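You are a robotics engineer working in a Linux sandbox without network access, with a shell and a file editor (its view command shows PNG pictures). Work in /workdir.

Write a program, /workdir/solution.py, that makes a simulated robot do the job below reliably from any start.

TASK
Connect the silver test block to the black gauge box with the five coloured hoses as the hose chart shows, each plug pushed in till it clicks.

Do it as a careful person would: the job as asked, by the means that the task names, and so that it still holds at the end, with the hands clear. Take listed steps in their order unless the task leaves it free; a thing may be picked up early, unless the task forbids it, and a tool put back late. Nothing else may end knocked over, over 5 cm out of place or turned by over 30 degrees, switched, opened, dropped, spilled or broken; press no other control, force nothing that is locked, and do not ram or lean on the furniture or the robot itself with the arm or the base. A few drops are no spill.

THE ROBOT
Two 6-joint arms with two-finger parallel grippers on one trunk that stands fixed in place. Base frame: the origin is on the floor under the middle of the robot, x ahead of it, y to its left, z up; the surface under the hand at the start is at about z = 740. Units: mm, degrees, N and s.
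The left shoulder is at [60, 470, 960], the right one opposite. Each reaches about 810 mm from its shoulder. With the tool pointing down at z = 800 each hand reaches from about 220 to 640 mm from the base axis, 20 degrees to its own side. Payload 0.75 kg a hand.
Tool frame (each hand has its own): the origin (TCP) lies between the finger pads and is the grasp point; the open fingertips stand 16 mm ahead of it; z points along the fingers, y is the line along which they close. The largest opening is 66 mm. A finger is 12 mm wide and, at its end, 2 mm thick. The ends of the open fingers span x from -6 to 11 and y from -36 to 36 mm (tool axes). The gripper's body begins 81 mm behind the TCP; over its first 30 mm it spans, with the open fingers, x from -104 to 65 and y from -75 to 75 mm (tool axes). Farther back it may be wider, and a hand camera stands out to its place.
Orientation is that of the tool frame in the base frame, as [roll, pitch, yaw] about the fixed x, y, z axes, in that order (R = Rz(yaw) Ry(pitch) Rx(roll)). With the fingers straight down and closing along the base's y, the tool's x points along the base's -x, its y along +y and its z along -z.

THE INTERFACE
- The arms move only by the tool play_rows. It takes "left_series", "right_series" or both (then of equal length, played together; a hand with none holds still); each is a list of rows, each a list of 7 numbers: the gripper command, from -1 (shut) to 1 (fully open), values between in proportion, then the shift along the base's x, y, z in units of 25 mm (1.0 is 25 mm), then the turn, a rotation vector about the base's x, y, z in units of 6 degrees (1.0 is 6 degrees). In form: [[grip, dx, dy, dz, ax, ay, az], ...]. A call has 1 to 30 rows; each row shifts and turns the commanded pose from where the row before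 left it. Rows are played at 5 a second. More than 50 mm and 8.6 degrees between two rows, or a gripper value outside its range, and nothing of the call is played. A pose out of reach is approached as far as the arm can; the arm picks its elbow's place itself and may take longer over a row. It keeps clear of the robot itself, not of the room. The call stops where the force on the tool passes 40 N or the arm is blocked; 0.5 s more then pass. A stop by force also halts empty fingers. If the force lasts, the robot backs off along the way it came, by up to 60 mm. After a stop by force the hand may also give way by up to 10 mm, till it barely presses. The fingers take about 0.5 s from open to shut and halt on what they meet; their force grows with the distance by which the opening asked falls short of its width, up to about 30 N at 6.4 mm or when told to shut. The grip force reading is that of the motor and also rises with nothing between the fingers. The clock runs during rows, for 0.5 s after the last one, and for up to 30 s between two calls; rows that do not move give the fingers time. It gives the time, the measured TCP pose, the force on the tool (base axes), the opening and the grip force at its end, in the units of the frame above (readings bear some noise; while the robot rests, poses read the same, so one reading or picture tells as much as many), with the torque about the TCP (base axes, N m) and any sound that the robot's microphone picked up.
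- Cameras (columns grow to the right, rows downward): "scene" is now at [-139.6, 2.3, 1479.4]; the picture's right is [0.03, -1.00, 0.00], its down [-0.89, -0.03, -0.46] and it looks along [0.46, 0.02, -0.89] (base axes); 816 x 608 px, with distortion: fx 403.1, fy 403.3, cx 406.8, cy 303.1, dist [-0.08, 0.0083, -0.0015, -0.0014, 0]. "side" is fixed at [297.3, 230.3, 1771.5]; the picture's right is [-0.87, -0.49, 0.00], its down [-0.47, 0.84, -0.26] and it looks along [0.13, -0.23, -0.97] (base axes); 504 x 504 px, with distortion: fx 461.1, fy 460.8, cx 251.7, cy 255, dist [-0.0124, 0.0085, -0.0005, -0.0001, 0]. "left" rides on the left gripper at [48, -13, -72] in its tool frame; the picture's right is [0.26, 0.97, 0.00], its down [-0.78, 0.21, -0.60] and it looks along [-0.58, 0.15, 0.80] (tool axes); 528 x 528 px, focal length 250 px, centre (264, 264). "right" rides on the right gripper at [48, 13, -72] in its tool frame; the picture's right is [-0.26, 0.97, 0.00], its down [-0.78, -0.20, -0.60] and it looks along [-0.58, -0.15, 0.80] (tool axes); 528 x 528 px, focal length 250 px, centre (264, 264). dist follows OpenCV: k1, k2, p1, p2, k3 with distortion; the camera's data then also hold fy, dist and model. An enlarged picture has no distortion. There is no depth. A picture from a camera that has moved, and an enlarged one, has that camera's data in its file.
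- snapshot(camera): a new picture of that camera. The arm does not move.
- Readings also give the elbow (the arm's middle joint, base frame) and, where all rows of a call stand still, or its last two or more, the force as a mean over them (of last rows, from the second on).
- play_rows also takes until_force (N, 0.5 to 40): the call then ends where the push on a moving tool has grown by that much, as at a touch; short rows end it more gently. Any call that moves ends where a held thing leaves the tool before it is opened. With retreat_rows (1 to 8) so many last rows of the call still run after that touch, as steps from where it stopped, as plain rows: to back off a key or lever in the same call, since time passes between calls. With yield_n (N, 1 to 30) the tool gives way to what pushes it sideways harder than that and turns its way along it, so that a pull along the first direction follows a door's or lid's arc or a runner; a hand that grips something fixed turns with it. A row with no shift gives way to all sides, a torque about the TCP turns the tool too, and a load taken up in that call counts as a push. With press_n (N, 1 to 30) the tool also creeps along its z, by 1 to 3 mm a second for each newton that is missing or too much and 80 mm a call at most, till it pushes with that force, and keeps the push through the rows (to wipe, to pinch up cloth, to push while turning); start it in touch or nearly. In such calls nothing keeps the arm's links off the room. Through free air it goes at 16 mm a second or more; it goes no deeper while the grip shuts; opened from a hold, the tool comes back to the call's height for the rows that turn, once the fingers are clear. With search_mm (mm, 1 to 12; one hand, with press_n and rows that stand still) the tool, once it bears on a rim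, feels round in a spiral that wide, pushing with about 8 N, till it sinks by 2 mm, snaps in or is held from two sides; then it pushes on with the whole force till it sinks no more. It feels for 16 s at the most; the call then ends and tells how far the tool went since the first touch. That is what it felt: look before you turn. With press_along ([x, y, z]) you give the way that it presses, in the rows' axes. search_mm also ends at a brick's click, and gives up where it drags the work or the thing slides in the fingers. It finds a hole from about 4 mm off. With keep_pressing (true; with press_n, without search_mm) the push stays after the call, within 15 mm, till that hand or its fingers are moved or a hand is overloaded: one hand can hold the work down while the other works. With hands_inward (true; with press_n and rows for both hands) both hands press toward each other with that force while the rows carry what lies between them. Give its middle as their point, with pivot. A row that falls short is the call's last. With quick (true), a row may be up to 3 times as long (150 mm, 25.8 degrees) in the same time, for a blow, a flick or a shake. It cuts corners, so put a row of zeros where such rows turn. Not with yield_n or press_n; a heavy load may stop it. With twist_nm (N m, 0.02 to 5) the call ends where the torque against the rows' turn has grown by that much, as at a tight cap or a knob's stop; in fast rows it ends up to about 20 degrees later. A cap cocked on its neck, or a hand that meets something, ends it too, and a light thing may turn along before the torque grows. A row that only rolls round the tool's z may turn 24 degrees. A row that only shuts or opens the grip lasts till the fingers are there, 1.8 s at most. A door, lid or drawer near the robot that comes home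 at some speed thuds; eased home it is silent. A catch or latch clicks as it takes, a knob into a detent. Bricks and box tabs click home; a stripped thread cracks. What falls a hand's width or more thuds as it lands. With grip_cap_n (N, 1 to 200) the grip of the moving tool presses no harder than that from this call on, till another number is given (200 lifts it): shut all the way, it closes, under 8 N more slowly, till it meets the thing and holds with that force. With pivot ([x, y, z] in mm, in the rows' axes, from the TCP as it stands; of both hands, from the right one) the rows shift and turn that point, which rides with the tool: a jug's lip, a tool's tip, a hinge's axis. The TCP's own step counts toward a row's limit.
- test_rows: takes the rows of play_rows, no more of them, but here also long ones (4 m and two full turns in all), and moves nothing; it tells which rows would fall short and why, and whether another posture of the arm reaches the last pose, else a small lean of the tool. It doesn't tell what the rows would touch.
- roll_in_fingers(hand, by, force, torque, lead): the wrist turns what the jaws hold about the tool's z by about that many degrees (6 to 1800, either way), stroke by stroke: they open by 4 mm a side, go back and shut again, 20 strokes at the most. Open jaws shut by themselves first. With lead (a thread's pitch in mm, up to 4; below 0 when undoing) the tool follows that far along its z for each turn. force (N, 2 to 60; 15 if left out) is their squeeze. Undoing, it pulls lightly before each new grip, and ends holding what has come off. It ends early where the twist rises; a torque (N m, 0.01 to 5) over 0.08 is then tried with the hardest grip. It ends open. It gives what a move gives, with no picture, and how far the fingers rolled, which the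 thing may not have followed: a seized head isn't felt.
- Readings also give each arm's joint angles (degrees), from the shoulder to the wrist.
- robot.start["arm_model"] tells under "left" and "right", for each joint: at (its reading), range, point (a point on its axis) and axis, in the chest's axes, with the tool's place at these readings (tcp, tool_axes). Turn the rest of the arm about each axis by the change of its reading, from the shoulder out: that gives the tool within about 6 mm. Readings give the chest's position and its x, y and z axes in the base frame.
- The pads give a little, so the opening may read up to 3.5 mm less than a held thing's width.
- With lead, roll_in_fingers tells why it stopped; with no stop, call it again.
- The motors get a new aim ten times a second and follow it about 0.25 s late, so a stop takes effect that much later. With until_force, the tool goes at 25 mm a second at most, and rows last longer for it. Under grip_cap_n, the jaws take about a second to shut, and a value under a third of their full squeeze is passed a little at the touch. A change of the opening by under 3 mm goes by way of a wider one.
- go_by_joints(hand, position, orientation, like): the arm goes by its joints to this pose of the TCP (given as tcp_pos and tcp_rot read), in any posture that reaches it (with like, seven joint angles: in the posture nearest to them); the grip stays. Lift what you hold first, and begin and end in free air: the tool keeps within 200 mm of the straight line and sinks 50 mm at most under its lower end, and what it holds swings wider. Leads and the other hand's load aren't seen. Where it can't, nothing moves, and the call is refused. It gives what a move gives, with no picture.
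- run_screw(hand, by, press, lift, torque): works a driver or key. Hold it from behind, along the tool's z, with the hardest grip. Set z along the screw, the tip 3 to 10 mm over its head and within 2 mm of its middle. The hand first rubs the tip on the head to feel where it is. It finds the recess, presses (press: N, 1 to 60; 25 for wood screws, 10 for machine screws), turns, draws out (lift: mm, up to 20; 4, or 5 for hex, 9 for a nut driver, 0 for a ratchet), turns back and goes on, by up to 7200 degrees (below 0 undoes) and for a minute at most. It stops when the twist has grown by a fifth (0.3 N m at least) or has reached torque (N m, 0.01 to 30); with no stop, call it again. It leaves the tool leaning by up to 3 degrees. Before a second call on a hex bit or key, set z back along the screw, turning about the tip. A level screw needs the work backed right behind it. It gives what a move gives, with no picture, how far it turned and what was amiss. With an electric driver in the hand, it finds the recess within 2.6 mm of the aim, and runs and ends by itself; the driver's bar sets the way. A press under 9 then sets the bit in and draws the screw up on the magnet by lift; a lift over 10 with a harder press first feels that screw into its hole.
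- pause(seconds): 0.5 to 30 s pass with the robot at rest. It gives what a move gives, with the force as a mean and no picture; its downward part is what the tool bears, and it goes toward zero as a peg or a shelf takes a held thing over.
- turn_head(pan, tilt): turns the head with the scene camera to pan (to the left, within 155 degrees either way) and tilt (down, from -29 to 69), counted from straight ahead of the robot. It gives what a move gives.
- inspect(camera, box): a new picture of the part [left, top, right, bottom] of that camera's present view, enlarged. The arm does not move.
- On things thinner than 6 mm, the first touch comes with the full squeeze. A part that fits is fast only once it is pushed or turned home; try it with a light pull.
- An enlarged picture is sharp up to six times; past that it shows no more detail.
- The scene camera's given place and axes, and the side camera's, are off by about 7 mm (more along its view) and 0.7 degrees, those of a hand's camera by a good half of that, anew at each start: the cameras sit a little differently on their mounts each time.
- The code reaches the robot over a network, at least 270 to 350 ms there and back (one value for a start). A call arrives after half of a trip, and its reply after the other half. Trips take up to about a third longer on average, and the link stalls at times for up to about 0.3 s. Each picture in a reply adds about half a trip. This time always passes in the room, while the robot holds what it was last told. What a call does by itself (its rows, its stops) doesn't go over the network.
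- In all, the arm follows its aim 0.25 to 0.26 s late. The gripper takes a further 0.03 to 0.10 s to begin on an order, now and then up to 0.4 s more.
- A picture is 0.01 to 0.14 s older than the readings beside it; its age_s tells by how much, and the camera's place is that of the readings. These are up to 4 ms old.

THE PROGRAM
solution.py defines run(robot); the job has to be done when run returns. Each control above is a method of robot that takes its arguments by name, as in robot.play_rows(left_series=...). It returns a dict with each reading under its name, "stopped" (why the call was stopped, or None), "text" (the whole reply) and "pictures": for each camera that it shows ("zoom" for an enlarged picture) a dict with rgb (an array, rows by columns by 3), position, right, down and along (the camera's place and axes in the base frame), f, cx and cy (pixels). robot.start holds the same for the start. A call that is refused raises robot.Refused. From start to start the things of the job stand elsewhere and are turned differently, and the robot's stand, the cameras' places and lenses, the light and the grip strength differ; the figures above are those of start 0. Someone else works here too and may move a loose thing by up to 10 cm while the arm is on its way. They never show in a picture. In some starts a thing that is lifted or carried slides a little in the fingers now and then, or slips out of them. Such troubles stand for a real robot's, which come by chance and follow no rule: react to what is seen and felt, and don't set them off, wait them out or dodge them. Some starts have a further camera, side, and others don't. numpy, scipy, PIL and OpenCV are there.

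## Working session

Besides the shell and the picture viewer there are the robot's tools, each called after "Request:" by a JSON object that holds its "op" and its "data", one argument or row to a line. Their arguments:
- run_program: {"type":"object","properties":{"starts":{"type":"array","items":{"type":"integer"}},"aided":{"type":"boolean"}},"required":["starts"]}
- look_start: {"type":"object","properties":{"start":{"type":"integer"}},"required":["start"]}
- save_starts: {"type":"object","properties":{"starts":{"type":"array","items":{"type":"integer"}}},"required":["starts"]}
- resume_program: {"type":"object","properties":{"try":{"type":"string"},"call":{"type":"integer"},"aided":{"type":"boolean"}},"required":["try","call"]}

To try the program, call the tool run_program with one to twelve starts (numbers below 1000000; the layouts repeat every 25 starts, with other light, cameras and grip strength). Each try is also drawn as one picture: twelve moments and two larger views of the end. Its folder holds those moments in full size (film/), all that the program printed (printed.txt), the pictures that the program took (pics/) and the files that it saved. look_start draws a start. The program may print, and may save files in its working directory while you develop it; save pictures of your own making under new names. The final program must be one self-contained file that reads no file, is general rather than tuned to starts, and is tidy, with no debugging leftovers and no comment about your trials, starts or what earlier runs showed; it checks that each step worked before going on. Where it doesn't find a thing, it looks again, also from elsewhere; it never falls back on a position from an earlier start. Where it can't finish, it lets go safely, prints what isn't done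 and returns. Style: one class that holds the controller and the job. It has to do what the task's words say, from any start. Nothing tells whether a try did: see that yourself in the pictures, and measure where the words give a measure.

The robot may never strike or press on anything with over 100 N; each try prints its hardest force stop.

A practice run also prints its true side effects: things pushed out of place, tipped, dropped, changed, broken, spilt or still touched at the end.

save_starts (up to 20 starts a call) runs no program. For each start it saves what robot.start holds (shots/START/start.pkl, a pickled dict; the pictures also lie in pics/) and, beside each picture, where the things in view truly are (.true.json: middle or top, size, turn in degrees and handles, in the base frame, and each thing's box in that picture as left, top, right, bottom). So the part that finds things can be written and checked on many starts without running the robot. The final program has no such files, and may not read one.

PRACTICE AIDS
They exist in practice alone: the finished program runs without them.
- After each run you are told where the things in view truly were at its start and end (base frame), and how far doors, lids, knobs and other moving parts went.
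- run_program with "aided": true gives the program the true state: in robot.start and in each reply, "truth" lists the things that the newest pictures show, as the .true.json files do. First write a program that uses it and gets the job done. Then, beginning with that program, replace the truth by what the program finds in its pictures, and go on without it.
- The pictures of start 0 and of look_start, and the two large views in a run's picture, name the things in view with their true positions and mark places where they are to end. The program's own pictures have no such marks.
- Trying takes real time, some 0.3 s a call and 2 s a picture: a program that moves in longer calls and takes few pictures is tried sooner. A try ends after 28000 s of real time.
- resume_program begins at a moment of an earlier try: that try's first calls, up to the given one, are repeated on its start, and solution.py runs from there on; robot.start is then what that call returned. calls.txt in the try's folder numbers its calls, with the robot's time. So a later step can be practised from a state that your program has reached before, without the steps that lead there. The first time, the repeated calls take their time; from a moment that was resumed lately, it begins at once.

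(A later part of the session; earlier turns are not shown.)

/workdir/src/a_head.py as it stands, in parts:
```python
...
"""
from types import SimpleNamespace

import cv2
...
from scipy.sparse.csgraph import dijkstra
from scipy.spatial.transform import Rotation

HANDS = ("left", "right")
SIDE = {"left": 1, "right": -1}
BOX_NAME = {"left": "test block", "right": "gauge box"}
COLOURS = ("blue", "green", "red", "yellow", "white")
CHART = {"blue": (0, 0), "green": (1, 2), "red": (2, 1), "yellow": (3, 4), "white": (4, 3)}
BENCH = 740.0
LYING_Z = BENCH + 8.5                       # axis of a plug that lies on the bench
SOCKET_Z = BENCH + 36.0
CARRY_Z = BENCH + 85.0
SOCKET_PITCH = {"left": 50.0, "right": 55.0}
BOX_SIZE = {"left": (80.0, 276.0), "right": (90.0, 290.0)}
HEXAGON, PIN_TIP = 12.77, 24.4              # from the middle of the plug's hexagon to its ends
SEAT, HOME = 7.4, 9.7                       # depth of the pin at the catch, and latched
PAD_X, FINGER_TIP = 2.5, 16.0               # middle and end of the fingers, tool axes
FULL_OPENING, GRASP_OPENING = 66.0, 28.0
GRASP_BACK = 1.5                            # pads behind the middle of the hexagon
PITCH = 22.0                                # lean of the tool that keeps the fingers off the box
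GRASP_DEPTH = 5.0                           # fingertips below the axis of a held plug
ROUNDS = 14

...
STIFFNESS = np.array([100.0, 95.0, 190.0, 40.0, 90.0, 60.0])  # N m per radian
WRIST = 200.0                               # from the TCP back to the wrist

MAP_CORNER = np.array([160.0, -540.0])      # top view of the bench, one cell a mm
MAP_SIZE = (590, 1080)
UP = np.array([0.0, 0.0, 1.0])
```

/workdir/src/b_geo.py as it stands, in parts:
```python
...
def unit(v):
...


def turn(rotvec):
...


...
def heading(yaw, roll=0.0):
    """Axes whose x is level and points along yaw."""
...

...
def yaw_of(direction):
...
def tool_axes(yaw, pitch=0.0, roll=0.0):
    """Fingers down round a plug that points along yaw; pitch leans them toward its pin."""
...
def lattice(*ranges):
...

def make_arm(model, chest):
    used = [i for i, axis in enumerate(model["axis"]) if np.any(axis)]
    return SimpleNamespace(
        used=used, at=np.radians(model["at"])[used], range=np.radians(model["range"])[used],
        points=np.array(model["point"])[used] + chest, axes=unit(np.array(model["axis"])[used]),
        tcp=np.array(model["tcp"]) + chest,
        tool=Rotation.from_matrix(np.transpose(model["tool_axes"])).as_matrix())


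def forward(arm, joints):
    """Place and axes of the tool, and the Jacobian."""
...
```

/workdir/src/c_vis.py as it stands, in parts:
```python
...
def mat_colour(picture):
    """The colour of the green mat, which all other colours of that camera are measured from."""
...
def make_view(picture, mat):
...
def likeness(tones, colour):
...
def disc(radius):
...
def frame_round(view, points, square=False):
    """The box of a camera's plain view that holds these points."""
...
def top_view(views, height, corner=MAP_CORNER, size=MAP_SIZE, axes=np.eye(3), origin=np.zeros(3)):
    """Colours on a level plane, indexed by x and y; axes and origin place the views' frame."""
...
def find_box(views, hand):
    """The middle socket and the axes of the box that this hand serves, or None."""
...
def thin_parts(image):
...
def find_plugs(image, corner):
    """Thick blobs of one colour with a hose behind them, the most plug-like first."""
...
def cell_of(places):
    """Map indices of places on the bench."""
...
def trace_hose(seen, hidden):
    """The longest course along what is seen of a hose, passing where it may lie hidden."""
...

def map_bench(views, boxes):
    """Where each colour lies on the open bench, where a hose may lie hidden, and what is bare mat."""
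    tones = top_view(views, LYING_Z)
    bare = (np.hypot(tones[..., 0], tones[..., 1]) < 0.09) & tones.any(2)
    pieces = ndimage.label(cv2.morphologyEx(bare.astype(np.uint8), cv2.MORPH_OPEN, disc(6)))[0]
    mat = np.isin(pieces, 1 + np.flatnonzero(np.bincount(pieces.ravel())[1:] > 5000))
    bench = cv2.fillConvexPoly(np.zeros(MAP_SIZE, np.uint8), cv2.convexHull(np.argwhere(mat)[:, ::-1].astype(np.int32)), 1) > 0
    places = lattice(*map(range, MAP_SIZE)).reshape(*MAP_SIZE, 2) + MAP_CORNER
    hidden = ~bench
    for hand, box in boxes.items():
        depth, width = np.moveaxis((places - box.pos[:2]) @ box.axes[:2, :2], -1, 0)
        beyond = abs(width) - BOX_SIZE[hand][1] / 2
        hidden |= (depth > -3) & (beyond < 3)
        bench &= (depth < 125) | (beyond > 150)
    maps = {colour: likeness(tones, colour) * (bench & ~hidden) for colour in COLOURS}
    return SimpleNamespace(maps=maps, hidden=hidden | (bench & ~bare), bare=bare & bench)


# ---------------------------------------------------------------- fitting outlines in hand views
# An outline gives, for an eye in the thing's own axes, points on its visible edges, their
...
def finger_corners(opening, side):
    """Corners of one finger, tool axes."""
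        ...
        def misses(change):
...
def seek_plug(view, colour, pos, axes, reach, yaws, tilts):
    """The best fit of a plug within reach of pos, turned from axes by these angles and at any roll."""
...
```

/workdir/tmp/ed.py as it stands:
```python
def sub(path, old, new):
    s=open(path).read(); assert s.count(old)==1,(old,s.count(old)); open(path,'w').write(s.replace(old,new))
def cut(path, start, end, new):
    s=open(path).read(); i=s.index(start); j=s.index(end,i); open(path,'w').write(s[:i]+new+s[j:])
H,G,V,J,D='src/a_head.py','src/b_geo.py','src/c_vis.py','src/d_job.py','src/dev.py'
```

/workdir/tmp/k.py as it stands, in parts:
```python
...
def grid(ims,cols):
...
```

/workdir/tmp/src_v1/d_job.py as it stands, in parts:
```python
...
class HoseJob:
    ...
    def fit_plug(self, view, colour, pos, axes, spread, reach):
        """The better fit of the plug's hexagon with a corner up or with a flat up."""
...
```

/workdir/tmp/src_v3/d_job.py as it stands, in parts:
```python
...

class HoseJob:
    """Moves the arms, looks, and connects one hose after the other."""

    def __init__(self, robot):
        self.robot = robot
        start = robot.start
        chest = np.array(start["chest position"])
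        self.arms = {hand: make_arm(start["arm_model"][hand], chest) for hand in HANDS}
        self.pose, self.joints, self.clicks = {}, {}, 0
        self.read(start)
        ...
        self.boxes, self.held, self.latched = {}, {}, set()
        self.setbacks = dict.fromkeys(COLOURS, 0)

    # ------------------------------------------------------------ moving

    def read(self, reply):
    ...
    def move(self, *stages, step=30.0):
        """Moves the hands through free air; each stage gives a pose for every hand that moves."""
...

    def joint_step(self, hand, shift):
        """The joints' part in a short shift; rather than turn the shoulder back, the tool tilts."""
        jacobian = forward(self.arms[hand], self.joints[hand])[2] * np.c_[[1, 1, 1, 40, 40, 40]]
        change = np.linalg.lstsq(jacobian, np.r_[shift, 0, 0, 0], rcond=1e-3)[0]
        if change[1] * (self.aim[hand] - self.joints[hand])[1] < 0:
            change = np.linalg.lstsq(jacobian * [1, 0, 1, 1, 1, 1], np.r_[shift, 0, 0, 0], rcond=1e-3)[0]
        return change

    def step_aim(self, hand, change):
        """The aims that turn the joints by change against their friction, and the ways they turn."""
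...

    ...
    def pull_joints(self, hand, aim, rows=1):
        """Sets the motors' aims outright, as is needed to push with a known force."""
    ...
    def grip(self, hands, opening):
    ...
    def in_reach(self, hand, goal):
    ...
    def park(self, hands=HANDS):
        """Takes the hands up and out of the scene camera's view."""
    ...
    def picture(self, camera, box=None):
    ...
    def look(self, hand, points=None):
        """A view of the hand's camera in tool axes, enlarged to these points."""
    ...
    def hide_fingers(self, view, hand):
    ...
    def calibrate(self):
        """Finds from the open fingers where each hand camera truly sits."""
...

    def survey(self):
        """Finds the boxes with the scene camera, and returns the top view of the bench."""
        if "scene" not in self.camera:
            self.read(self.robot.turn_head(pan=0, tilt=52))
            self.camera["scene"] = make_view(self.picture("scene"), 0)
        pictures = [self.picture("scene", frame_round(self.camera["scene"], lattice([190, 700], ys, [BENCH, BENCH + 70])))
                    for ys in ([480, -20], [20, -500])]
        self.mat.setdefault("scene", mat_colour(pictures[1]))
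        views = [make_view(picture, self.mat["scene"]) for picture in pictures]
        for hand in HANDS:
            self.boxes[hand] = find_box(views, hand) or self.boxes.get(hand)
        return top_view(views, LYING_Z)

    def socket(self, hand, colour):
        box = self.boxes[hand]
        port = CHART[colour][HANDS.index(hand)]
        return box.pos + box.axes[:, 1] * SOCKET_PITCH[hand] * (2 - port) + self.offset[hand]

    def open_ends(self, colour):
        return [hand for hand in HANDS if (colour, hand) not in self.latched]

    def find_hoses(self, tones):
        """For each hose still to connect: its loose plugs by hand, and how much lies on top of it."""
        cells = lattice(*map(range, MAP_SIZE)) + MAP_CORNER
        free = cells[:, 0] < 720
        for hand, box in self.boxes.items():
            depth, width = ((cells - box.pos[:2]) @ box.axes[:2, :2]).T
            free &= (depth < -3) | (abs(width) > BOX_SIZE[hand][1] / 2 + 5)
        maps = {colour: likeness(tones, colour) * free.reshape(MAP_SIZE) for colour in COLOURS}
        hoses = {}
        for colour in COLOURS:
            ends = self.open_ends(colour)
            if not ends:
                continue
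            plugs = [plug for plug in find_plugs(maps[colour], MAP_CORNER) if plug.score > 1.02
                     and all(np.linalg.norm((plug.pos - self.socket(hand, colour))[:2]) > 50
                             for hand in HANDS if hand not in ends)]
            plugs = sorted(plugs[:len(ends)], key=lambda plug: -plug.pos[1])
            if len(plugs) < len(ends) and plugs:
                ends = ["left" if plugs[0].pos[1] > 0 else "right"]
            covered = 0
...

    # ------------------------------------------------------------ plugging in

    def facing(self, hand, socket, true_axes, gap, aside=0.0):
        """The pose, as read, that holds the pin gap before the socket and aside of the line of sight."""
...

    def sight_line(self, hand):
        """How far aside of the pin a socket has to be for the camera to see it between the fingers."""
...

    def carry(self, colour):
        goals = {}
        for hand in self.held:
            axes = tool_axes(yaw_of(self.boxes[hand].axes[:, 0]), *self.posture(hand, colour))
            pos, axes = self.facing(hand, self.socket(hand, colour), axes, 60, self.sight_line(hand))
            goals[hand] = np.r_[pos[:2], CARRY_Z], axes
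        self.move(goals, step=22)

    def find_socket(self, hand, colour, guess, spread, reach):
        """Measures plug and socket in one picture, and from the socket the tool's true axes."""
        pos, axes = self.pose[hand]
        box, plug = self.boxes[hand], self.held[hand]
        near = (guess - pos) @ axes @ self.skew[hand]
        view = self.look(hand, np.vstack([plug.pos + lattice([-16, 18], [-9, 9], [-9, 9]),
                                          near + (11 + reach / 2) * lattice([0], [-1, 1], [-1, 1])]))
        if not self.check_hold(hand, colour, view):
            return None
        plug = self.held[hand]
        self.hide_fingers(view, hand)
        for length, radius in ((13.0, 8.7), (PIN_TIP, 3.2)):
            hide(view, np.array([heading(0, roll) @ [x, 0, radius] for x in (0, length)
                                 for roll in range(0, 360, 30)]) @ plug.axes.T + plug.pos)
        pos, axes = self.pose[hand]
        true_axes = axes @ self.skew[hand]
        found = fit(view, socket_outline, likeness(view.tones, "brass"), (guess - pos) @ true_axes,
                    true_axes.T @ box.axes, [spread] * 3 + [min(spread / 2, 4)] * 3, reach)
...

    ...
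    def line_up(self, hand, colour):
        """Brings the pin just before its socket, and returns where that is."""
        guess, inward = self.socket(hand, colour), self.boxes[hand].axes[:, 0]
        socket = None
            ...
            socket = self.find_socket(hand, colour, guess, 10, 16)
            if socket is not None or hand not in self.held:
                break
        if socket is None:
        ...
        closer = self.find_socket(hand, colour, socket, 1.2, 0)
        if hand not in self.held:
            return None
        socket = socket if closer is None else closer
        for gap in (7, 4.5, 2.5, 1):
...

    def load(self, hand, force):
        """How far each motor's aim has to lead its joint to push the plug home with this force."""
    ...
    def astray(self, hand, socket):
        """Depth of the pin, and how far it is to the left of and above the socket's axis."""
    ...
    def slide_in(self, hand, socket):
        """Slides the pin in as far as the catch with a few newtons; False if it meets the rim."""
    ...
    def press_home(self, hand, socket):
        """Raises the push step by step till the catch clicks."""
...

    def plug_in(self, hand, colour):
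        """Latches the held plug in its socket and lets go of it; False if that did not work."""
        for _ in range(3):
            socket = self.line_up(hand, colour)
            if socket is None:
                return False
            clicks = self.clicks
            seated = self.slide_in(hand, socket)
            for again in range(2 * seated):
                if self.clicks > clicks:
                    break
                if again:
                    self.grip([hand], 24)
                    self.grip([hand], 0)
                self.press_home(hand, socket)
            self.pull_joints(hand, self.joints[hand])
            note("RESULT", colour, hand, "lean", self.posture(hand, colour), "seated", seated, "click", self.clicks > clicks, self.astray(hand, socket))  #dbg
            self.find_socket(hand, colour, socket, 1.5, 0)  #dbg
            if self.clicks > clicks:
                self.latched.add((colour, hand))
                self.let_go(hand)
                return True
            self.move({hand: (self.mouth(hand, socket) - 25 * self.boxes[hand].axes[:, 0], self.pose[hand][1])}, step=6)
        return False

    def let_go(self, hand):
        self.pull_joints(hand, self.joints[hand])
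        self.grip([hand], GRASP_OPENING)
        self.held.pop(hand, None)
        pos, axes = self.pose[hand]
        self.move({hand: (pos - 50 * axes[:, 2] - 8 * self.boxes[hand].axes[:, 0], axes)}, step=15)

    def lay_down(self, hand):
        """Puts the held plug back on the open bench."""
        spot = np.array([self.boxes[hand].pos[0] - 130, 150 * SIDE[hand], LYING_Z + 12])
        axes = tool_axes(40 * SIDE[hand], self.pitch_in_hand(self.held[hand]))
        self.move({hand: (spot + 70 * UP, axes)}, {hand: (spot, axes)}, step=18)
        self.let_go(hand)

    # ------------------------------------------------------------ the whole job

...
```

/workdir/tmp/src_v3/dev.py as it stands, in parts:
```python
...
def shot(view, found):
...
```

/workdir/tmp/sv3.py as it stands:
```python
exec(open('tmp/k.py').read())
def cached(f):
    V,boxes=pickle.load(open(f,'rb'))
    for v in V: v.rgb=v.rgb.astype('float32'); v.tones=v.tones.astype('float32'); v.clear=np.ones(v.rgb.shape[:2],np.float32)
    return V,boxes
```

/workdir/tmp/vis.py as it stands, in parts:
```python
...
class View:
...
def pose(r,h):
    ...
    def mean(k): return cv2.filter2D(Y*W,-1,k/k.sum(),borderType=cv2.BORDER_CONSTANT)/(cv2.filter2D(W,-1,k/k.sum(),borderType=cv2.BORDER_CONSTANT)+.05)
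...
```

```bash
cd /workdir && mkdir -p tmp/src_v4 && cp src/*.py tmp/src_v4/ && python3 - <<'E'
exec(open('tmp/ed.py').read())
sub(H,"from types import SimpleNamespace\n","from itertools import permutations\nfrom types import SimpleNamespace\n")
sub(H,"from scipy.spatial.transform import Rotation\n","from scipy.spatial.distance import cdist\nfrom scipy.spatial.transform import Rotation\n")
sub(H,"SOCKET_Z = BENCH + 36.0\n","HOSE_Z = BENCH + 3.3\nSOCKET_Z = BENCH + 36.0\n")
sub(H,"SEAT, HOME = 7.4, 9.7                       # depth of the pin at the catch, and latched\n","SEAT = 7.4                                  # depth of the pin at the catch\nHOSE_LENGTH = 500.0\n")
sub(H,"ROUNDS = 14","IN_HAND = np.array([PAD_X - GRASP_BACK, 0, FINGER_TIP - GRASP_DEPTH])\nROUNDS = 24")
sub(H,"WRIST = 200.0                               # from the TCP back to the wrist","WRIST, ARM = 200.0, 606.0                   # from the TCP to the wrist, and on to the shoulder")
sub(G,"def make_arm(",'''def distance(a, b):
    return np.linalg.norm(np.asarray(a)[..., :2] - np.asarray(b)[..., :2], axis=-1)


def length_of(course):
    return distance(course[1:], course[:-1]).sum()


def hose_loop(starts, outwards):
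    """How a hose will lie whose ends leave these places in these directions."""
    part = np.linspace(0, 1, 60)[:, None]
    for handle in range(60, 400, 10):
        a, d = starts
        b, c = starts + handle * outwards
        loop = (1 - part) ** 3 * a + 3 * part * (1 - part) * ((1 - part) * b + part * c) + part ** 3 * d
        if length_of(loop) > HOSE_LENGTH:
            break
    return loop


def make_arm(''')
cut(V,"def map_bench(","# ---------------------------------------------------------------- fitting",'''def map_bench(views, boxes):
    """Where each colour lies on the open bench, where a hose may lie hidden, and what is bare mat."""
    tones = top_view(views, LYING_Z)
    bare = (np.hypot(tones[..., 0], tones[..., 1]) < 0.09) & tones.any(2)
    pieces = ndimage.label(cv2.morphologyEx(bare.astype(np.uint8), cv2.MORPH_OPEN, disc(6)))[0]
    mat = np.argwhere(np.isin(pieces, 1 + np.flatnonzero(np.bincount(pieces.ravel())[1:] > 5000)))
    bench = cv2.fillConvexPoly(np.zeros(MAP_SIZE, np.uint8), cv2.convexHull(mat[:, ::-1].astype(np.int32)), 1) > 0
    places = lattice(*map(range, MAP_SIZE)).reshape(*MAP_SIZE, 2) + MAP_CORNER
    free, roomy = np.ones(MAP_SIZE, bool), np.ones(MAP_SIZE, bool)
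    for hand, box in boxes.items():
        depth, width = np.moveaxis((places - box.pos[:2]) @ box.axes[:2, :2], -1, 0)
        beyond = abs(width) - BOX_SIZE[hand][1] / 2
        free &= ((depth < -3) | (beyond > 3)) & ((depth < 125) | (beyond > 150))
        roomy &= (depth < -45) | (beyond > 150)
    return SimpleNamespace(maps={colour: likeness(tones, colour) * (bench & free) for colour in COLOURS},
                           hidden=free & ~(bench & bare), bare=ndimage.binary_closing(bare, disc(1)) & bench & roomy)


''')
sub(J,"        self.setbacks = dict.fromkeys(COLOURS, 0)\n","""        self.setbacks = dict.fromkeys(COLOURS, 0)
        self.misses = {(colour, hand): 0 for colour in COLOURS for hand in HANDS}
""")
cut(J,"    def joint_step(","    def step_aim(",'''    def joint_step(self, hand, shift):
        """The joints' part in a short shift; rather than raise the shoulder, the tool tilts."""
        jacobian = forward(self.arms[hand], self.joints[hand])[2] * np.c_[[1, 1, 1, 40, 40, 40]]
        change = np.linalg.lstsq(jacobian, np.r_[shift, 0, 0, 0], rcond=1e-3)[0]
        if change[1] < 0:
            change = np.linalg.lstsq(jacobian * [1, 0, 1, 1, 1, 1], np.r_[shift, 0, 0, 0], rcond=1e-3)[0]
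        return change

''')
cut(J,"    def survey(self):","    # ------------------------------------------------------------ plugging in",'''    def survey(self):
        """Finds the boxes and maps the bench with the scene camera; False if a box is not found."""
        for pan, tilt in ((0, 52), (8, 47), (-8, 57)):
            if "scene" not in self.camera:
                self.read(self.robot.turn_head(pan=pan, tilt=tilt))
                self.camera["scene"] = make_view(self.picture("scene"), 0)
            pictures = [self.picture("scene", frame_round(self.camera["scene"],
                                                          lattice([190, 700], ys, [BENCH, BENCH + 70])))
                        for ys in ([480, -20], [20, -500])]
            self.mat.setdefault("scene", mat_colour(pictures[1]))
            views = [make_view(picture, self.mat["scene"]) for picture in pictures]
            boxes = {hand: find_box(views, hand) for hand in HANDS}
            if all(boxes.values()):
                self.boxes, self.bench = boxes, map_bench(views, boxes)
                tones = top_view(views, SOCKET_Z)
                self.latched = {end for end in self.latched if self.in_socket(tones, *end)}
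                return True
            del self.camera["scene"]
        return False

    def socket(self, hand, colour):
        """The socket that the chart gives to this hose, as surveyed."""
        box = self.boxes[hand]
        return box.pos + box.axes[:, 1] * SOCKET_PITCH[hand] * (2 - CHART[colour][HANDS.index(hand)])

    def in_socket(self, tones, colour, hand):
        body = lattice(range(-22, -5, 3), range(-6, 7, 2), [0]) @ self.boxes[hand].axes.T + self.socket(hand, colour)
        seen = likeness(tones[cell_of(body)], colour).mean()
        if seen < 0.6: note("GONE", colour, hand, seen)  #dbg
        return seen > 0.42

    def open_ends(self, colour):
        return [hand for hand in HANDS if (colour, hand) not in self.latched]

    def find_hose(self, colour):
        """Its course from left to right, its loose plugs by hand, and the colours lying on each part."""
        maps, ends = self.bench.maps, self.open_ends(colour)
        course = trace_hose(thin_parts(maps[colour]), self.bench.hidden)
        if len(course) < 25:
            return None
        tips = course[[0, -1]]
        leftness = tips[:, 1] if len(ends) == 2 else (SIDE[ends[0]] * distance(tips, self.socket(OTHER[ends[0]], colour)))
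        course = course if leftness[0] > leftness[1] else course[::-1]
        best = {}
        for plug in find_plugs(maps[colour], MAP_CORNER):
            away = distance(course[[0, -1]], plug.pos)
            hand, rank = HANDS[away.argmin()], plug.score - 0.25 * (away.min() > 45)
            if hand in ends and rank > best.get(hand, (0.9,))[0]:
                best[hand] = rank, plug
        plugs = {hand: plug for hand, (_, plug) in best.items()}

        def lying_on(places, least):
            cells = cell_of(places)
            return {other for other in COLOURS if other != colour
                    and np.sum((maps[other][cells] > 0.5) & (maps[colour][cells] < 0.4)) >= least}

        for plug in plugs.values():
            plug.under = lying_on(lattice(range(-12, 11, 2), range(-6, 7, 2)) @ heading(plug.yaw)[:2, :2].T
                                  + plug.pos[:2], 6) - {"white"} if colour != "white" else set()
        hose = SimpleNamespace(course=course, plugs=plugs, under=lying_on(course[20:-20], 2))
        note("hose", colour, round(length_of(course)), hose.under, [(h, p.pos[:2], p.yaw, round(p.score, 2), p.under) for h, p in plugs.items()])  #dbg
        return hose

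    # ------------------------------------------------------------ picking up

    def posture(self, hand, colour):
        """Pitch and roll of the tool at a socket: as upright as reach allows, with the wrist well bent."""
        inward = self.boxes[hand].axes[:, 0]
        plug = self.socket(hand, colour) + self.offset[hand] - 15 * inward

        def cost(lean):
            fingers = tool_axes(yaw_of(inward), *lean)[:, 2]
            reach = plug - (WRIST + 10) * fingers - self.arms[hand].points[1]
            span = np.linalg.norm(reach)
            forearm = turn(unit(np.cross(UP, reach)) * np.arccos(min(span / ARM, 1))) @ unit(reach)
            bend = np.degrees(np.arccos(forearm @ fingers))
            return (((lean[0] - PITCH) / 6) ** 2 + (lean[1] / 18) ** 2 + (max(0, span - 530) / 12) ** 2
                    + (max(0, 30 - bend) / 3) ** 2)

        return min(lattice(np.arange(PITCH, 33, 2), range(-42, 43, 2)), key=cost)

    def collides(self, hand, pos, axes):
        """Whether fingers or gripper at this pose would touch a box or a latched plug."""
        parts = [np.linspace(*finger_corners(GRASP_OPENING, side).reshape(2, 4, 3), 8).reshape(-1, 3)
                 for side in (1, -1)]
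        parts += [lattice([-20, 20], [-75, 75], [-81]), lattice([-104, 65], [-22, 22], [-81])]
        points = np.vstack(parts) @ axes.T + pos - self.offset[hand]
        for name, box in self.boxes.items():
            depth, width, height = ((points - box.pos) @ box.axes).T
            if np.any((depth > -6) & (depth < BOX_SIZE[name][0] + 6) & (abs(width) < BOX_SIZE[name][1] / 2 + 4)
                      & (height < 40)):
                return True
        return any(distance(points, self.socket(name, colour) - 20 * self.boxes[name].axes[:, 0]).min() < 18
                   for colour, name in self.latched)

    def grasp_pose(self, hand, pos, direction, pitch):
        """The most upright pose round a plug or hose that is clear and in reach, or None."""
        yaw = yaw_of(direction)
        pitch = pitch + np.clip(np.degrees(np.arcsin(direction[2])), -10, 10)
        for lean in (0, 8, 14, 20, 26, 32, -10, -20, -30):
            axes = tool_axes(yaw, pitch, lean * np.sign(direction[1]))
            goal = pos - axes @ IN_HAND, axes
            if not self.collides(hand, *goal) and self.in_reach(hand, goal):
                return goal
        return None

    def hover(self, places):
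        """Takes hands, with their fingers apart, above places given with a yaw and a pitch."""
        self.opening.update(dict.fromkeys(places, GRASP_OPENING))
        above = {hand: (np.r_[max(pos[0], 260), pos[1], LYING_Z + 75], tool_axes(yaw, pitch))
                 for hand, (pos, yaw, pitch) in places.items()}
        return self.move({hand: (pos + 60 * UP, axes) for hand, (pos, axes) in above.items()}, above)

    def look_down(self, hand, place, reach, height):
        """A view of the bench round a place, and the corner and colours of its top view."""
        pos, axes = self.pose[hand]
        view = self.look(hand, (place + lattice([-reach, reach], [-reach, reach], [0]) - pos) @ axes)
        pos, axes = self.pose[hand]
        corner = np.round(place[:2]) - 120
        return view, corner, top_view([self.hide_fingers(view, hand)], height, corner, (240, 240), axes, pos)

    def spot_plug(self, hand, colour, guess, yaw):
        """Place and axes of the plug that lies near guess, from a hand above it; or None."""
        view, corner, tones = self.look_down(hand, guess, 55, LYING_Z)
        plugs = [plug for plug in find_plugs(likeness(tones, colour), corner) if distance(plug.pos, guess) < 55]
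        note("spot", hand, [(p.pos[:2] - guess[:2], p.yaw, round(p.score, 2), round(p.hose, 2)) for p in plugs])  #dbg
        for pos, along in [(plug.pos, plug.yaw) for plug in plugs[:2]] + [(plug.pos, yaw) for plug in plugs[:1]]:
            found = self.measure_plug(hand, colour, (pos, heading(along)), view)
            if found:
                return found
        return None

    def measure_plug(self, hand, colour, guess, view=None):
        """Place and axes of a lying plug that is known to within some mm; or None."""
        if view is None:
            pos, axes = self.pose[hand]
            view = self.hide_fingers(self.look(hand, (guess[0] + lattice([-26, 26], [-26, 26], [0]) - pos) @ axes), hand)
        pos, axes = self.pose[hand]
        found = seek_plug(view, colour, axes.T @ (guess[0] - pos), axes.T @ heading(yaw_of(guess[1][:, 0])),
                          8, range(-10, 11, 5), [-6, 0, 6])
        note("lying", hand, pos + axes @ found.pos, pos + axes @ found.pos - guess[0], "yaw", yaw_of(axes @ found.axes[:, 0]), "rel", found.pos, self.pitch_in_hand(found), "q", found.quality); shot(view, found)  #dbg
        return (pos + axes @ found.pos, axes @ found.axes) if found.quality > 0.42 else None

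    def close_in(self, colour, lying, pitch):
        """Brings the open fingers round the plugs, looking on the way; returns the hands that failed."""
        hands = list(lying)
        for height in (22, 0, 0, 0):
            goals = {hand: self.grasp_pose(hand, lying[hand][0], lying[hand][1][:, 0], pitch[hand]) for hand in hands}
            if not all(goals.values()):
                return [hand for hand in hands if not goals[hand]]
            self.move({hand: (pos - height * axes[:, 2], axes) for hand, (pos, axes) in goals.items()},
                      step=12 if height else 6)
            lying.update({hand: self.measure_plug(hand, colour, lying[hand]) or lying[hand] for hand in hands})
            off = {hand: abs((lying[hand][0] - self.pose[hand][0]) @ self.pose[hand][1] - IN_HAND) for hand in hands}
            hands = [hand for hand in hands if np.any(off[hand] > [3, 3, 2.5])]
            if not hands:
                break
        return [hand for hand in hands if off[hand].max() > 5]

    def check_hold(self, hand, colour, view=None):
        """Measures where the plug sits in the fingers, and tells whether it can be plugged in so."""
        gap, last = self.reply[f"{hand}_finger_gap"], self.held[hand]
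        if not 12 < gap < 17.5:
            note("EMPTY", hand, gap)  #dbg
            return False
        view = view or self.look(hand, IN_HAND + lattice([-26, 26], [-12, 12], [-8, 10]))
        plug = fit_plug(view, colour, last.pos, last.axes)
        if plug.quality < max(0.6, last.quality - 0.05):
            plug = max(plug, seek_plug(view, colour, IN_HAND + [0, 0, 2], tool_axes(0, PITCH).T, 9, [0], range(-44, 21, 4)),
                       key=lambda found: found.quality)
        note("held", hand, plug.pos, "pitch", self.pitch_in_hand(plug), "yaw", np.degrees(plug.axes[1, 0]), "q", plug.quality, "gap", gap); shot(view, plug)  #dbg
        if plug.quality > 0.45:
            self.held[hand] = plug
        if not (plug.quality > 0.45 and 14 < self.pitch_in_hand(plug) < 42 and plug.pos[2] < FINGER_TIP + 1.5): note("BADHOLD", hand)  #dbg
        return plug.quality > 0.45 and 14 < self.pitch_in_hand(plug) < 42 and plug.pos[2] < FINGER_TIP + 1.5

    @staticmethod
    def pitch_in_hand(plug):
        return np.degrees(np.arcsin(plug.axes[2, 0]))

    def pick(self, colour, plugs):
        """Takes up all these plugs, one with each hand, or none; returns the hands that failed."""
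        pitch = {hand: self.posture(hand, colour)[0] for hand in plugs}
        self.hover({hand: (plug.pos + self.offset[hand], plug.yaw, pitch[hand]) for hand, plug in plugs.items()})
        lying = {hand: self.spot_plug(hand, colour, plug.pos + self.offset[hand], plug.yaw)
                 for hand, plug in plugs.items()}
        for hand in plugs:
            if lying[hand] and not self.offset[hand].any():
                self.offset[hand] = lying[hand][0] - plugs[hand].pos
        failed = [hand for hand in plugs if not lying[hand]] or self.close_in(colour, lying, pitch)
        if not failed:
            self.grip(plugs, 0)
            down = {hand: self.pose[hand] for hand in plugs}
            self.move({hand: (pos + 45 * UP - 15 * lying[hand][1][:, 0], axes) for hand, (pos, axes) in down.items()},
                      step=15)
            for hand in plugs:
                self.held[hand] = SimpleNamespace(pos=IN_HAND, axes=tool_axes(0, pitch[hand]).T, quality=1)
            failed = [hand for hand in plugs if not self.check_hold(hand, colour)]
            if failed:
                self.move({hand: (pos + 5 * UP, axes) for hand, (pos, axes) in down.items()}, step=15)
        if failed:
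            note("MISSED", failed)  #dbg
            self.let_go(list(plugs))
        return failed

    def let_go(self, hands, back=0.0):
        """Opens the fingers and draws them off, also back from the pin's side."""
        self.grip(hands, GRASP_OPENING)
        for hand in hands:
            self.held.pop(hand, None)
        self.move({hand: (self.pose[hand][0] + self.pose[hand][1] @ [back, 0, -55], self.pose[hand][1])
                   for hand in hands}, step=15)

    # ------------------------------------------------------------ making room

    def clear_spot(self, hand, colour, stub=0.0):
        """Where a hand lets go so that the plug, stub from its fingers, lies free on the bench."""
        own = ndimage.binary_dilation(self.bench.maps[colour] > 0.4, disc(4))
        room = ndimage.distance_transform_edt(self.bench.bare | own)
        way = heading(LAY_YAW * SIDE[hand])[:, 0]
        spots = lattice(range(280, 521, 10), SIDE[hand] * np.arange(-20, 360, 10), [LYING_Z])
        score = np.min([np.minimum(room[cell_of(spots + k * way)], 40) for k in (-20, 0, 20, 35)], 0)
        score = score - 0.05 * distance(spots, [340, 200 * SIDE[hand]])
        other = OTHER[hand]
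        if other in self.held or (colour, other) in self.latched:
            anchor = self.pose[other][0] if other in self.held else self.socket(other, colour)
            score -= np.maximum(0, distance(spots - stub * way, anchor) + stub - (HOSE_LENGTH - 60))
        return spots[score.argmax()] - stub * way + self.offset[hand] * [1, 1, 0]

    def lay_down(self, hand, colour, stub=0.0, pitch=0.0):
        """Puts what the hand holds on a clear spot of the bench."""
        if self.reply[f"{hand}_finger_gap"] > 1.5:
            if hand in self.held:
                pitch = np.clip(self.pitch_in_hand(self.held[hand]), -10, 30)
            spot, axes = self.clear_spot(hand, colour, stub), tool_axes(LAY_YAW * SIDE[hand], pitch)
            note("LAY", hand, spot, stub)  #dbg
            start = self.pose[hand][0]
            lifted = start + 40 * unit((spot - start) * [1, 1, 0]) + UP * max(0, BENCH + 100 - start[2])
            if self.move({hand: (lifted, self.pose[hand][1])}, {hand: (spot + 90 * UP, axes)}, step=20):
                self.move({hand: (spot + 14 * UP, axes)}, step=15)
            else:
                self.move({hand: (np.r_[self.pose[hand][0][:2], CARRY_Z], self.pose[hand][1])}, step=15)
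        self.let_go([hand])

    def room_on_hose(self, maps, colour):
        """How far each cell of this hose is from the other colours; zero off the hose."""
        others = np.max([maps[other] for other in COLOURS if other != colour], 0) > 0.5
        others = cv2.morphologyEx(others.astype(np.uint8), cv2.MORPH_OPEN, disc(1)) > 0
        return np.minimum(ndimage.distance_transform_edt(~others), 22) * (thin_parts(maps[colour]) > 0.5)

    def take_hose(self, hand, colour, place, yaw):
        """Grips the hose near this place; False if the fingers did not get it alone."""
        place = np.r_[place + self.offset[hand][:2], HOSE_Z]
        self.hover({hand: (place, yaw, HOSE_PITCH)})
        _, corner, tones = self.look_down(hand, place, 45, HOSE_Z)
        room = self.room_on_hose({other: likeness(tones, other) for other in COLOURS}, colour)
        cells = np.argwhere(room > 0)
        if len(cells) < 50:
            return False
        best = cells[np.argmax(room[tuple(cells.T)] - 0.3 * distance(cells + corner, place))]
        near = cells[distance(cells, best) < 12]
        direction = np.r_[np.linalg.svd(near - near.mean(0), full_matrices=False)[2][0], 0]
        direction *= np.sign(direction @ heading(yaw)[:, 0])
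        goal = self.grasp_pose(hand, np.r_[near.mean(0) + corner, HOSE_Z + self.offset[hand][2]], direction, HOSE_PITCH)
        note("take", hand, near.mean(0) + corner - place[:2], yaw_of(direction), room[tuple(best)], bool(goal))  #dbg
        if not goal:
            return False
        self.move({hand: (goal[0] - 25 * goal[1][:, 2], goal[1])}, step=12)
        self.move({hand: (goal[0] - 7 * UP, goal[1])}, step=6)
        self.grip([hand], 0)
        note("took", self.reply[f"{hand}_finger_gap"], self.reply[f"{hand}_ft_force"])  #dbg
        return 2 < self.reply[f"{hand}_finger_gap"] < 9

    def fetch(self, hand, colour, course):
        """Draws a plug that cannot be gripped into the open by its hose."""
        course = course if hand == "left" else course[::-1]
        unseen = max(0, HOSE_LENGTH + 25 * len(self.open_ends(colour)) - length_of(course))
        room = self.room_on_hose(self.bench.maps, colour)[cell_of(course)]
        stubs = np.r_[0, np.cumsum(distance(course[1:], course[:-1]))] + unseen
        usable = [i for i in range(5, len(course) - 5, 4) if stubs[i] > 45 and room[i] > 8 and course[i][0] > 225]
        for i in sorted(usable, key=lambda i: stubs[i] - 8 * room[i])[:12]:
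            direction = np.r_[unit(course[i - 5] - course[i + 5]), 0]
            if self.grasp_pose(hand, np.r_[course[i], HOSE_Z] + self.offset[hand], direction, HOSE_PITCH):
                note("FETCH", hand, colour, course[i], stubs[i], room[i])  #dbg
                if self.take_hose(hand, colour, course[i], yaw_of(direction)):
                    self.lay_down(hand, colour, min(stubs[i], 300), HOSE_PITCH)
                    self.misses[colour, hand] = 0
                else:
                    self.let_go([hand])
                return True
        return False

''')
sub(H,'SIDE = {"left": 1, "right": -1}\n','SIDE = {"left": 1, "right": -1}\nOTHER = {"left": "right", "right": "left"}\n')
sub(H,"GRASP_DEPTH = 5.0 ","HOSE_PITCH, LAY_YAW = 10.0, 80.0\nGRASP_DEPTH = 5.0 ")
cut(J,"    def carry(self","    def find_socket(",'''    def carry(self, colour):
        """Takes the held plugs before their sockets; False if the hose caught on something."""
        ready = {}
        for hand in self.held:
            axes = tool_axes(yaw_of(self.boxes[hand].axes[:, 0]), *self.posture(hand, colour))
            pos, axes = self.facing(hand, self.socket(hand, colour) + self.offset[hand], axes, 60, self.sight_line(hand))
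            ready[hand] = np.r_[pos[:2], CARRY_Z], axes
        now = {hand: self.pose[hand] for hand in ready}
        if len(ready) == 2:
            # High and near the robot, other loops slide off it; laid down going forward, it pushes none away.
            stages = [{hand: (np.r_[max(pos[0] - 30, 260), pos[1], BENCH + 140], axes) for hand, (pos, axes) in now.items()},
                      {hand: (np.r_[np.clip(pos[0], 260, 300), pos[1], BENCH + 280], axes) for hand, (pos, axes) in now.items()},
                      {hand: (np.r_[max(pos[0] - 150, 270), pos[1], BENCH + 230], axes) for hand, (pos, axes) in ready.items()}]
        else:
            stages = [{hand: (np.r_[(pos[:2] * 3 + ready[hand][0][:2]) / 4, BENCH + 130], axes)
                       for hand, (pos, axes) in now.items()},
                      {hand: (pos + [-40, 0, 55], axes) for hand, (pos, axes) in ready.items()}]
        if self.move(*stages, ready, step=25):
            return True
        lost = [hand for hand in ready if self.reply[f"{hand}_finger_gap"] < 3]
        if lost:
            self.let_go(lost)
        return bool(lost) and (not self.held or self.carry(colour))

''')
sub(J,"guess, inward = self.socket(hand, colour), self.boxes[hand].axes[:, 0]","guess, inward = self.socket(hand, colour) + self.offset[hand], self.boxes[hand].axes[:, 0]")
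cut(J,"    def find_socket(","        plug = self.held[hand]\n        self.hide_fingers",'''    def find_socket(self, hand, colour, guess, spread, reach):
        """Measures plug and socket in one picture, and from the socket the tool's true axes."""
        pos, axes = self.pose[hand]
        box, plug = self.boxes[hand], self.held[hand]
        near = (guess - pos) @ axes @ self.skew[hand]
        view = self.look(hand, np.vstack([plug.pos + lattice([-16, 22], [-9, 9], [-9, 9]),
                                          near + (11 + reach / 2) * lattice([0], [-1, 1], [-1, 1])]))
        if not self.check_hold(hand, colour, view):
            raise BadHold
''')
sub(J,"            if socket is not None or hand not in self.held:\n","            if socket is not None:\n")
sub(J,"        if hand not in self.held:\n            return None\n        socket = socket if closer","        socket = socket if closer")
s=open(J).read(); i=s.index("    def plug_in(self")
s=s[:i]+'''    def plug_in(self, hand, colour):
        """Latches the held plug in its socket and lets go of it; False if that did not work."""
        for _ in range(3):
            clicks = self.clicks
            try:
                socket = self.line_up(hand, colour)
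            except BadHold:
                break
            if socket is not None:
                seated = self.slide_in(hand, socket)
                if seated and self.clicks == clicks:
                    self.press_home(hand, socket)
                self.pull_joints(hand, self.joints[hand])
                note("RESULT", colour, hand, "lean", self.posture(hand, colour), "seated", seated, "click", self.clicks > clicks, self.astray(hand, socket))  #dbg
                if self.clicks > clicks:
                    self.latched.add((colour, hand))
                    self.let_go([hand], back=8)
                    return True
            else: note("NOSOCKET", hand)  #dbg
            self.move({hand: (self.pose[hand][0] - 25 * self.boxes[hand].axes[:, 0], self.pose[hand][1])}, step=6)
        return False

    # ------------------------------------------------------------ the whole job

    def next_hose(self, hoses):
        """The first hose of the order in which the hoses get least in each other's way."""
        outwards = -np.array([self.boxes[hand].axes[:2, 0] for hand in HANDS])
        costs = {}
        for first, hose in hoses.items():
            sockets = np.array([self.socket(hand, first)[:2] for hand in HANDS])
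            loop = np.vstack([sockets + 15 * outwards, hose_loop(sockets + 38 * outwards, outwards)])
            doubt = 10 + 0.07 * cdist(loop, sockets).min(1)
            for later, other in hoses.items():
                gaps = [np.maximum(distance(loop, plug.pos) - 16, 0) for plug in other.plugs.values()]
                costs[first, later] = (
                    sum(8 * np.exp(-0.5 * (gap / doubt) ** 2).max() for gap in gaps)
                    + sum(10 * (later in plug.under) for plug in hose.plugs.values()) + 4 * (later in hose.under)
                    + 3 * self.setbacks[first] + 0.003 * (other.course[:, 0].mean() - hose.course[:, 0].mean()))
        order = min(permutations(hoses), key=lambda order: sum(
            costs[first, later] for i, first in enumerate(order) for later in order[i + 1:]))
        note("order", order, [round(costs[a, b], 1) for i, a in enumerate(order) for b in order[i + 1:]])  #dbg
        return order[0]

    def serve(self, colour, hose):
        """Connects a hose, or first brings an end of it to where its plug can be gripped."""
        note("==== connect", colour)  #dbg
        for hand in self.open_ends(colour):
            plug = hose.plugs.get(hand)
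            if (not plug or plug.under or self.misses[colour, hand] > 1) and self.fetch(hand, colour, hose.course):
                return
        if not hose.plugs:
            return
        for hand in self.pick(colour, hose.plugs):
            self.misses[colour, hand] += 1
        if self.held and self.carry(colour):
            for hand in list(self.held):
                self.plug_in(hand, colour)
        for hand in list(self.held):
            self.lay_down(hand, colour)

    def run(self):
        self.calibrate()
        for rounds_left in range(ROUNDS, -1, -1):
            self.park()
            if not self.survey():
                print("The test block or the gauge box is not to be found.")
                break
            hoses = {colour: self.find_hose(colour) for colour in COLOURS if self.open_ends(colour)}
            hoses = {colour: hose for colour, hose in hoses.items() if hose}
            if not hoses or not rounds_left:
                break
            colour = self.next_hose(hoses)
            before = len(self.latched)
            self.serve(colour, hoses[colour])
            self.setbacks[colour] += 0.5 * (len(self.latched) == before)
        missing = [f"{colour} hose at the {BOX_NAME[hand]}" for colour in COLOURS for hand in self.open_ends(colour)]
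        print("Not connected: " + ", ".join(missing) if missing else "All five hoses are connected.")


def run(robot):
    HoseJob(robot).run()
'''
s=s.replace('''class HoseJob:
''','''class BadHold(Exception):
    """The plug has slipped in the fingers, or out of them."""


class HoseJob:
''')
s=s.replace('''            plug.under = lying_on(lattice(range(-12, 11, 2), range(-6, 7, 2)) @ heading(plug.yaw)[:2, :2].T
                                  + plug.pos[:2], 6) - {"white"} if colour != "white" else set()
''','''            plug.under = lying_on(lattice(range(-10, 9, 2), range(-6, 7, 2)) @ heading(plug.yaw)[:2, :2].T
                                  + plug.pos[:2], 6)
''')
open(J,'w').write(s)
E
./build.sh ""
cat > tmp/sv6.py <<'E'
exec(open('tmp/sv3.py').read())
exec(open('src/d_job.py').read())
LOG=[]
def note(*a): LOG.append(a)
st=pickle.load(open('shots/0/start.pkl','rb'))
def job_of(f):
    V,b=cached(f); j=HoseJob.__new__(HoseJob); j.boxes=b; j.bench=map_bench(V,b); T=top_view(V,SOCKET_Z)
    j.arms={h:make_arm(st['arm_model'][h],np.array(st['chest position'])) for h in HANDS}
    j.offset={h:np.zeros(3) for h in HANDS}; j.setbacks=dict.fromkeys(COLOURS,0); j.held={}
    j.latched={(c,h) for c in COLOURS for h in HANDS if j.in_socket(T,c,h)}
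    return j,V
if __name__=='__main__':
  for f in sorted(glob.glob('tmp/sc/'+sys.argv[1]))[int(sys.argv[2])::int(sys.argv[3])]:
    j,V=job_of(f); H={c:j.find_hose(c) for c in COLOURS if j.open_ends(c)}; H={c:h for c,h in H.items() if h}
    if not H: continue
    j.next_hose(H); line=f[11:-4]
    for c,h in H.items():
        line+=f' | {c[0]}{length_of(h.course):.0f}'+''.join('<'+u[0] for u in h.under if u in H)+''.join(f' {e[0].upper()}'+('?' if e not in h.plugs else ''.join('<'+u[0] for u in h.plugs[e].under)) for e in j.open_ends(c) if e not in h.plugs or h.plugs[e].under)
    print(line,' => ',''.join(c[0] for c in LOG[-1][1]),'%.1f'%sum(LOG[-1][2]),flush=True)
E
(python3 tmp/sv6.py "024*" 0 2 > tmp/o0.txt & python3 tmp/sv6.py "024*" 1 2 > tmp/o1.txt; wait); sort tmp/o0.txt tmp/o1.txt
```

```text
1316 solution.py
start0_0011 | b567 | g564 | r580 | y544 | w564  =>  rbywg 3.3
start0_0142 | b582<r R<y | g563 | r543 | w578  =>  rbwg -0.9
start0_0246 | b589 R<w<y | g570 | w576  =>  wbg 4.6
start0_0330 | b582 | g569 | w577  =>  bwg -0.7
start0_0430 | b579 R<w | g593  =>  bg -0.3
start0_0527 | b579 R<w  =>  b 0.0
start10_0010 | b572 | g547 | r568 | y565 | w605<g  =>  ygrbw 8.7
start10_0181 | g563 L? | r572<w | y563 | w603<g L?  =>  ygwr 1.4
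start10_0277 | g563 L? | y565 | w603<g L?  =>  ygw -1.1
start11_0010 | b558<r<w | g586 | r583<b | y561 | w648<b  =>  ywbrg 14.9
start11_0104 | b561<w<r | g561 | r566<b | w650<b  =>  wbrg 13.9
start11_0211 | b589<r | g562 | r564  =>  rbg 7.2
start11_0309 | b564<r | r566<b  =>  br 10.2
start11_0404 | b590 L<g  =>  b 0.0
start1_0013 | b563 | g566<w | r570 | y562<b | w806  =>  yrbwg 2.6
start1_0115 | g566<w | r563 | y544<w | w804  =>  wyrg -1.0
start1_0212 | g589<w | y564 | w767  =>  ywg -0.9
start1_0310 | g566<w | w616  =>  wg -0.2
start1_0413 | g569  =>  g 0.0
start2_0011 | b567 | g566 | r586 | y563 | w574<r  =>  yrwbg -1.5
start2_0110 | b543 | g562 | r565 | w577<r  =>  rwbg -0.4
start2_0233 | g542 | r564 | w604<r  =>  rwg -0.4
start2_0343 | g584 | w595  =>  wg -0.2
start2_0442 | g116 L?  =>  g 0.0
start2_0503 | g568  =>  g 0.0
start3_0011 | b551 | g585<w | r553 | y550 | w587  =>  yrwgb 8.3
start3_0111 | g555 L? | r553 | y572 L<b | w565  =>  yrwg -1.1
start3_0207 | g554 L? | y570 L<b | w557  =>  ywg -0.6
start3_0308 | g141 L? | y570 L<b  =>  yg -0.6
start3_0399 | g231 L? | y570<g L<b  =>  gy 0.3
start4_0010 | b582 | g585<w | r554<b | y223 R? | w536  =>  rbywg 3.3
start4_0119 | b565 | g585<w | r557 | y223 R? | w554  =>  rwybg 3.5
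start4_0134 | b553 R? | g588<w | r563<b | y222 R? | w588  =>  brwyg 6.6
start4_0265 | b437<w R? | g587<w | r557<b<w R<w | y226 R? | w553  =>  bwryg 10.8
start4_0368 | b435<w R? | r558<b<w R<w | y227 R? | w552  =>  bwry 13.0
start4_0390 | b280 R? | r581<b | y232 R? | w585 R?  =>  ywbr 10.1
start4_0458 | b253 R? | r581<b<w | y232 R? | w546<b  =>  bwry 9.1
start4_0499 | b248 R? | r582<b<w | y232 R? | w547<b  =>  bwry 9.1
start5_0010 | b592<w | g573 | r590 | y546 | w561  =>  yrwbg 5.7
start5_0108 | b592 | g573 | r596 | w544  =>  rbwg -0.9
start5_0202 | g554 | r550 | w545  =>  rwg -0.3
start5_0300 | g574 | w548  =>  wg -0.1
start5_0399 | g574  =>  g 0.0
start6_0011 | b561 | g557 | r583 | y589 | w558  =>  yrbwg -3.2
start6_0106 | b566 | g584 | r563 | w538  =>  rbwg -0.9
start6_0203 | g563 | r586<w | w542  =>  wrg -0.4
start6_0297 | g562 | w561  =>  wg -0.2
start7_0011 | b601<y<w | g569<w | r568 | y588<b<w | w583  =>  rwbyg 11.7
start7_0154 | b600<w<y | g570<w | y588<b<w | w569  =>  wbyg 11.2
start7_0280 | b602<y | g570 | y587<b  =>  byg 10.0
start7_0383 | b601<y | y548<b  =>  by 8.7
start7_0445 | b506<y R? | y551<b  =>  yb 3.9
start7_0545 | y581  =>  y 0.0
start8_0010 | b552 | g571 | r533 | y166 | w580  =>  byrwg -0.7
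start8_0104 | g571 | r547 | y167 | w580  =>  yrwg -2.2
start8_0186 | g571 | r551 | y112 R? | w579  =>  yrwg -2.4
start8_0265 | g572 | r557 | y108 R? | w588<r  =>  yrwg -2.3
start8_0368 | g581<r | r552<g | y110 R?  =>  yrg 2.5
start8_0470 | r553 | y110 R?  =>  yr -0.5
start8_0534 | y104 R?  =>  y 0.0
start9_0011 | b534<w | g578 | r580<y | y582<b | w561<y  =>  wbyrg 11.1
start9_0116 | b531<w | r580<y | y555<b | w561<y  =>  wbyr 12.4
start9_0217 | r578<y | y560 | w561<y  =>  ywr 3.0
start9_0318 | r581 | w80  =>  wr -0.6
start9_0436 | r536  =>  r 0.0
```

```bash
cd /workdir && python3 - <<'E'
exec(open('tmp/sv3.py').read())
ims=[]
for n in ('start1_0013','start9_0318','start11_0010','start7_0011','start9_0011','start2_0442'):
    V,b=cached(f'tmp/sc/024_{n}.pkl'); T=top_view(V,LYING_Z); B=map_bench(V,b)
    w=B.maps['white']; br=likeness(T,'bright')*(w>0)
    im=np.dstack([w,br,br])*255
    for v in V: v.tones=v.rgb
    rgb=top_view(V,LYING_Z)[...,::-1]
    im=np.clip(im*0.8+rgb*0.45,0,255).astype('uint8')[::-1,::-1][170:,50:1000]
    ims.append(np.ascontiguousarray(im))
grid(ims,2)
E
```

```text
(no output)
```

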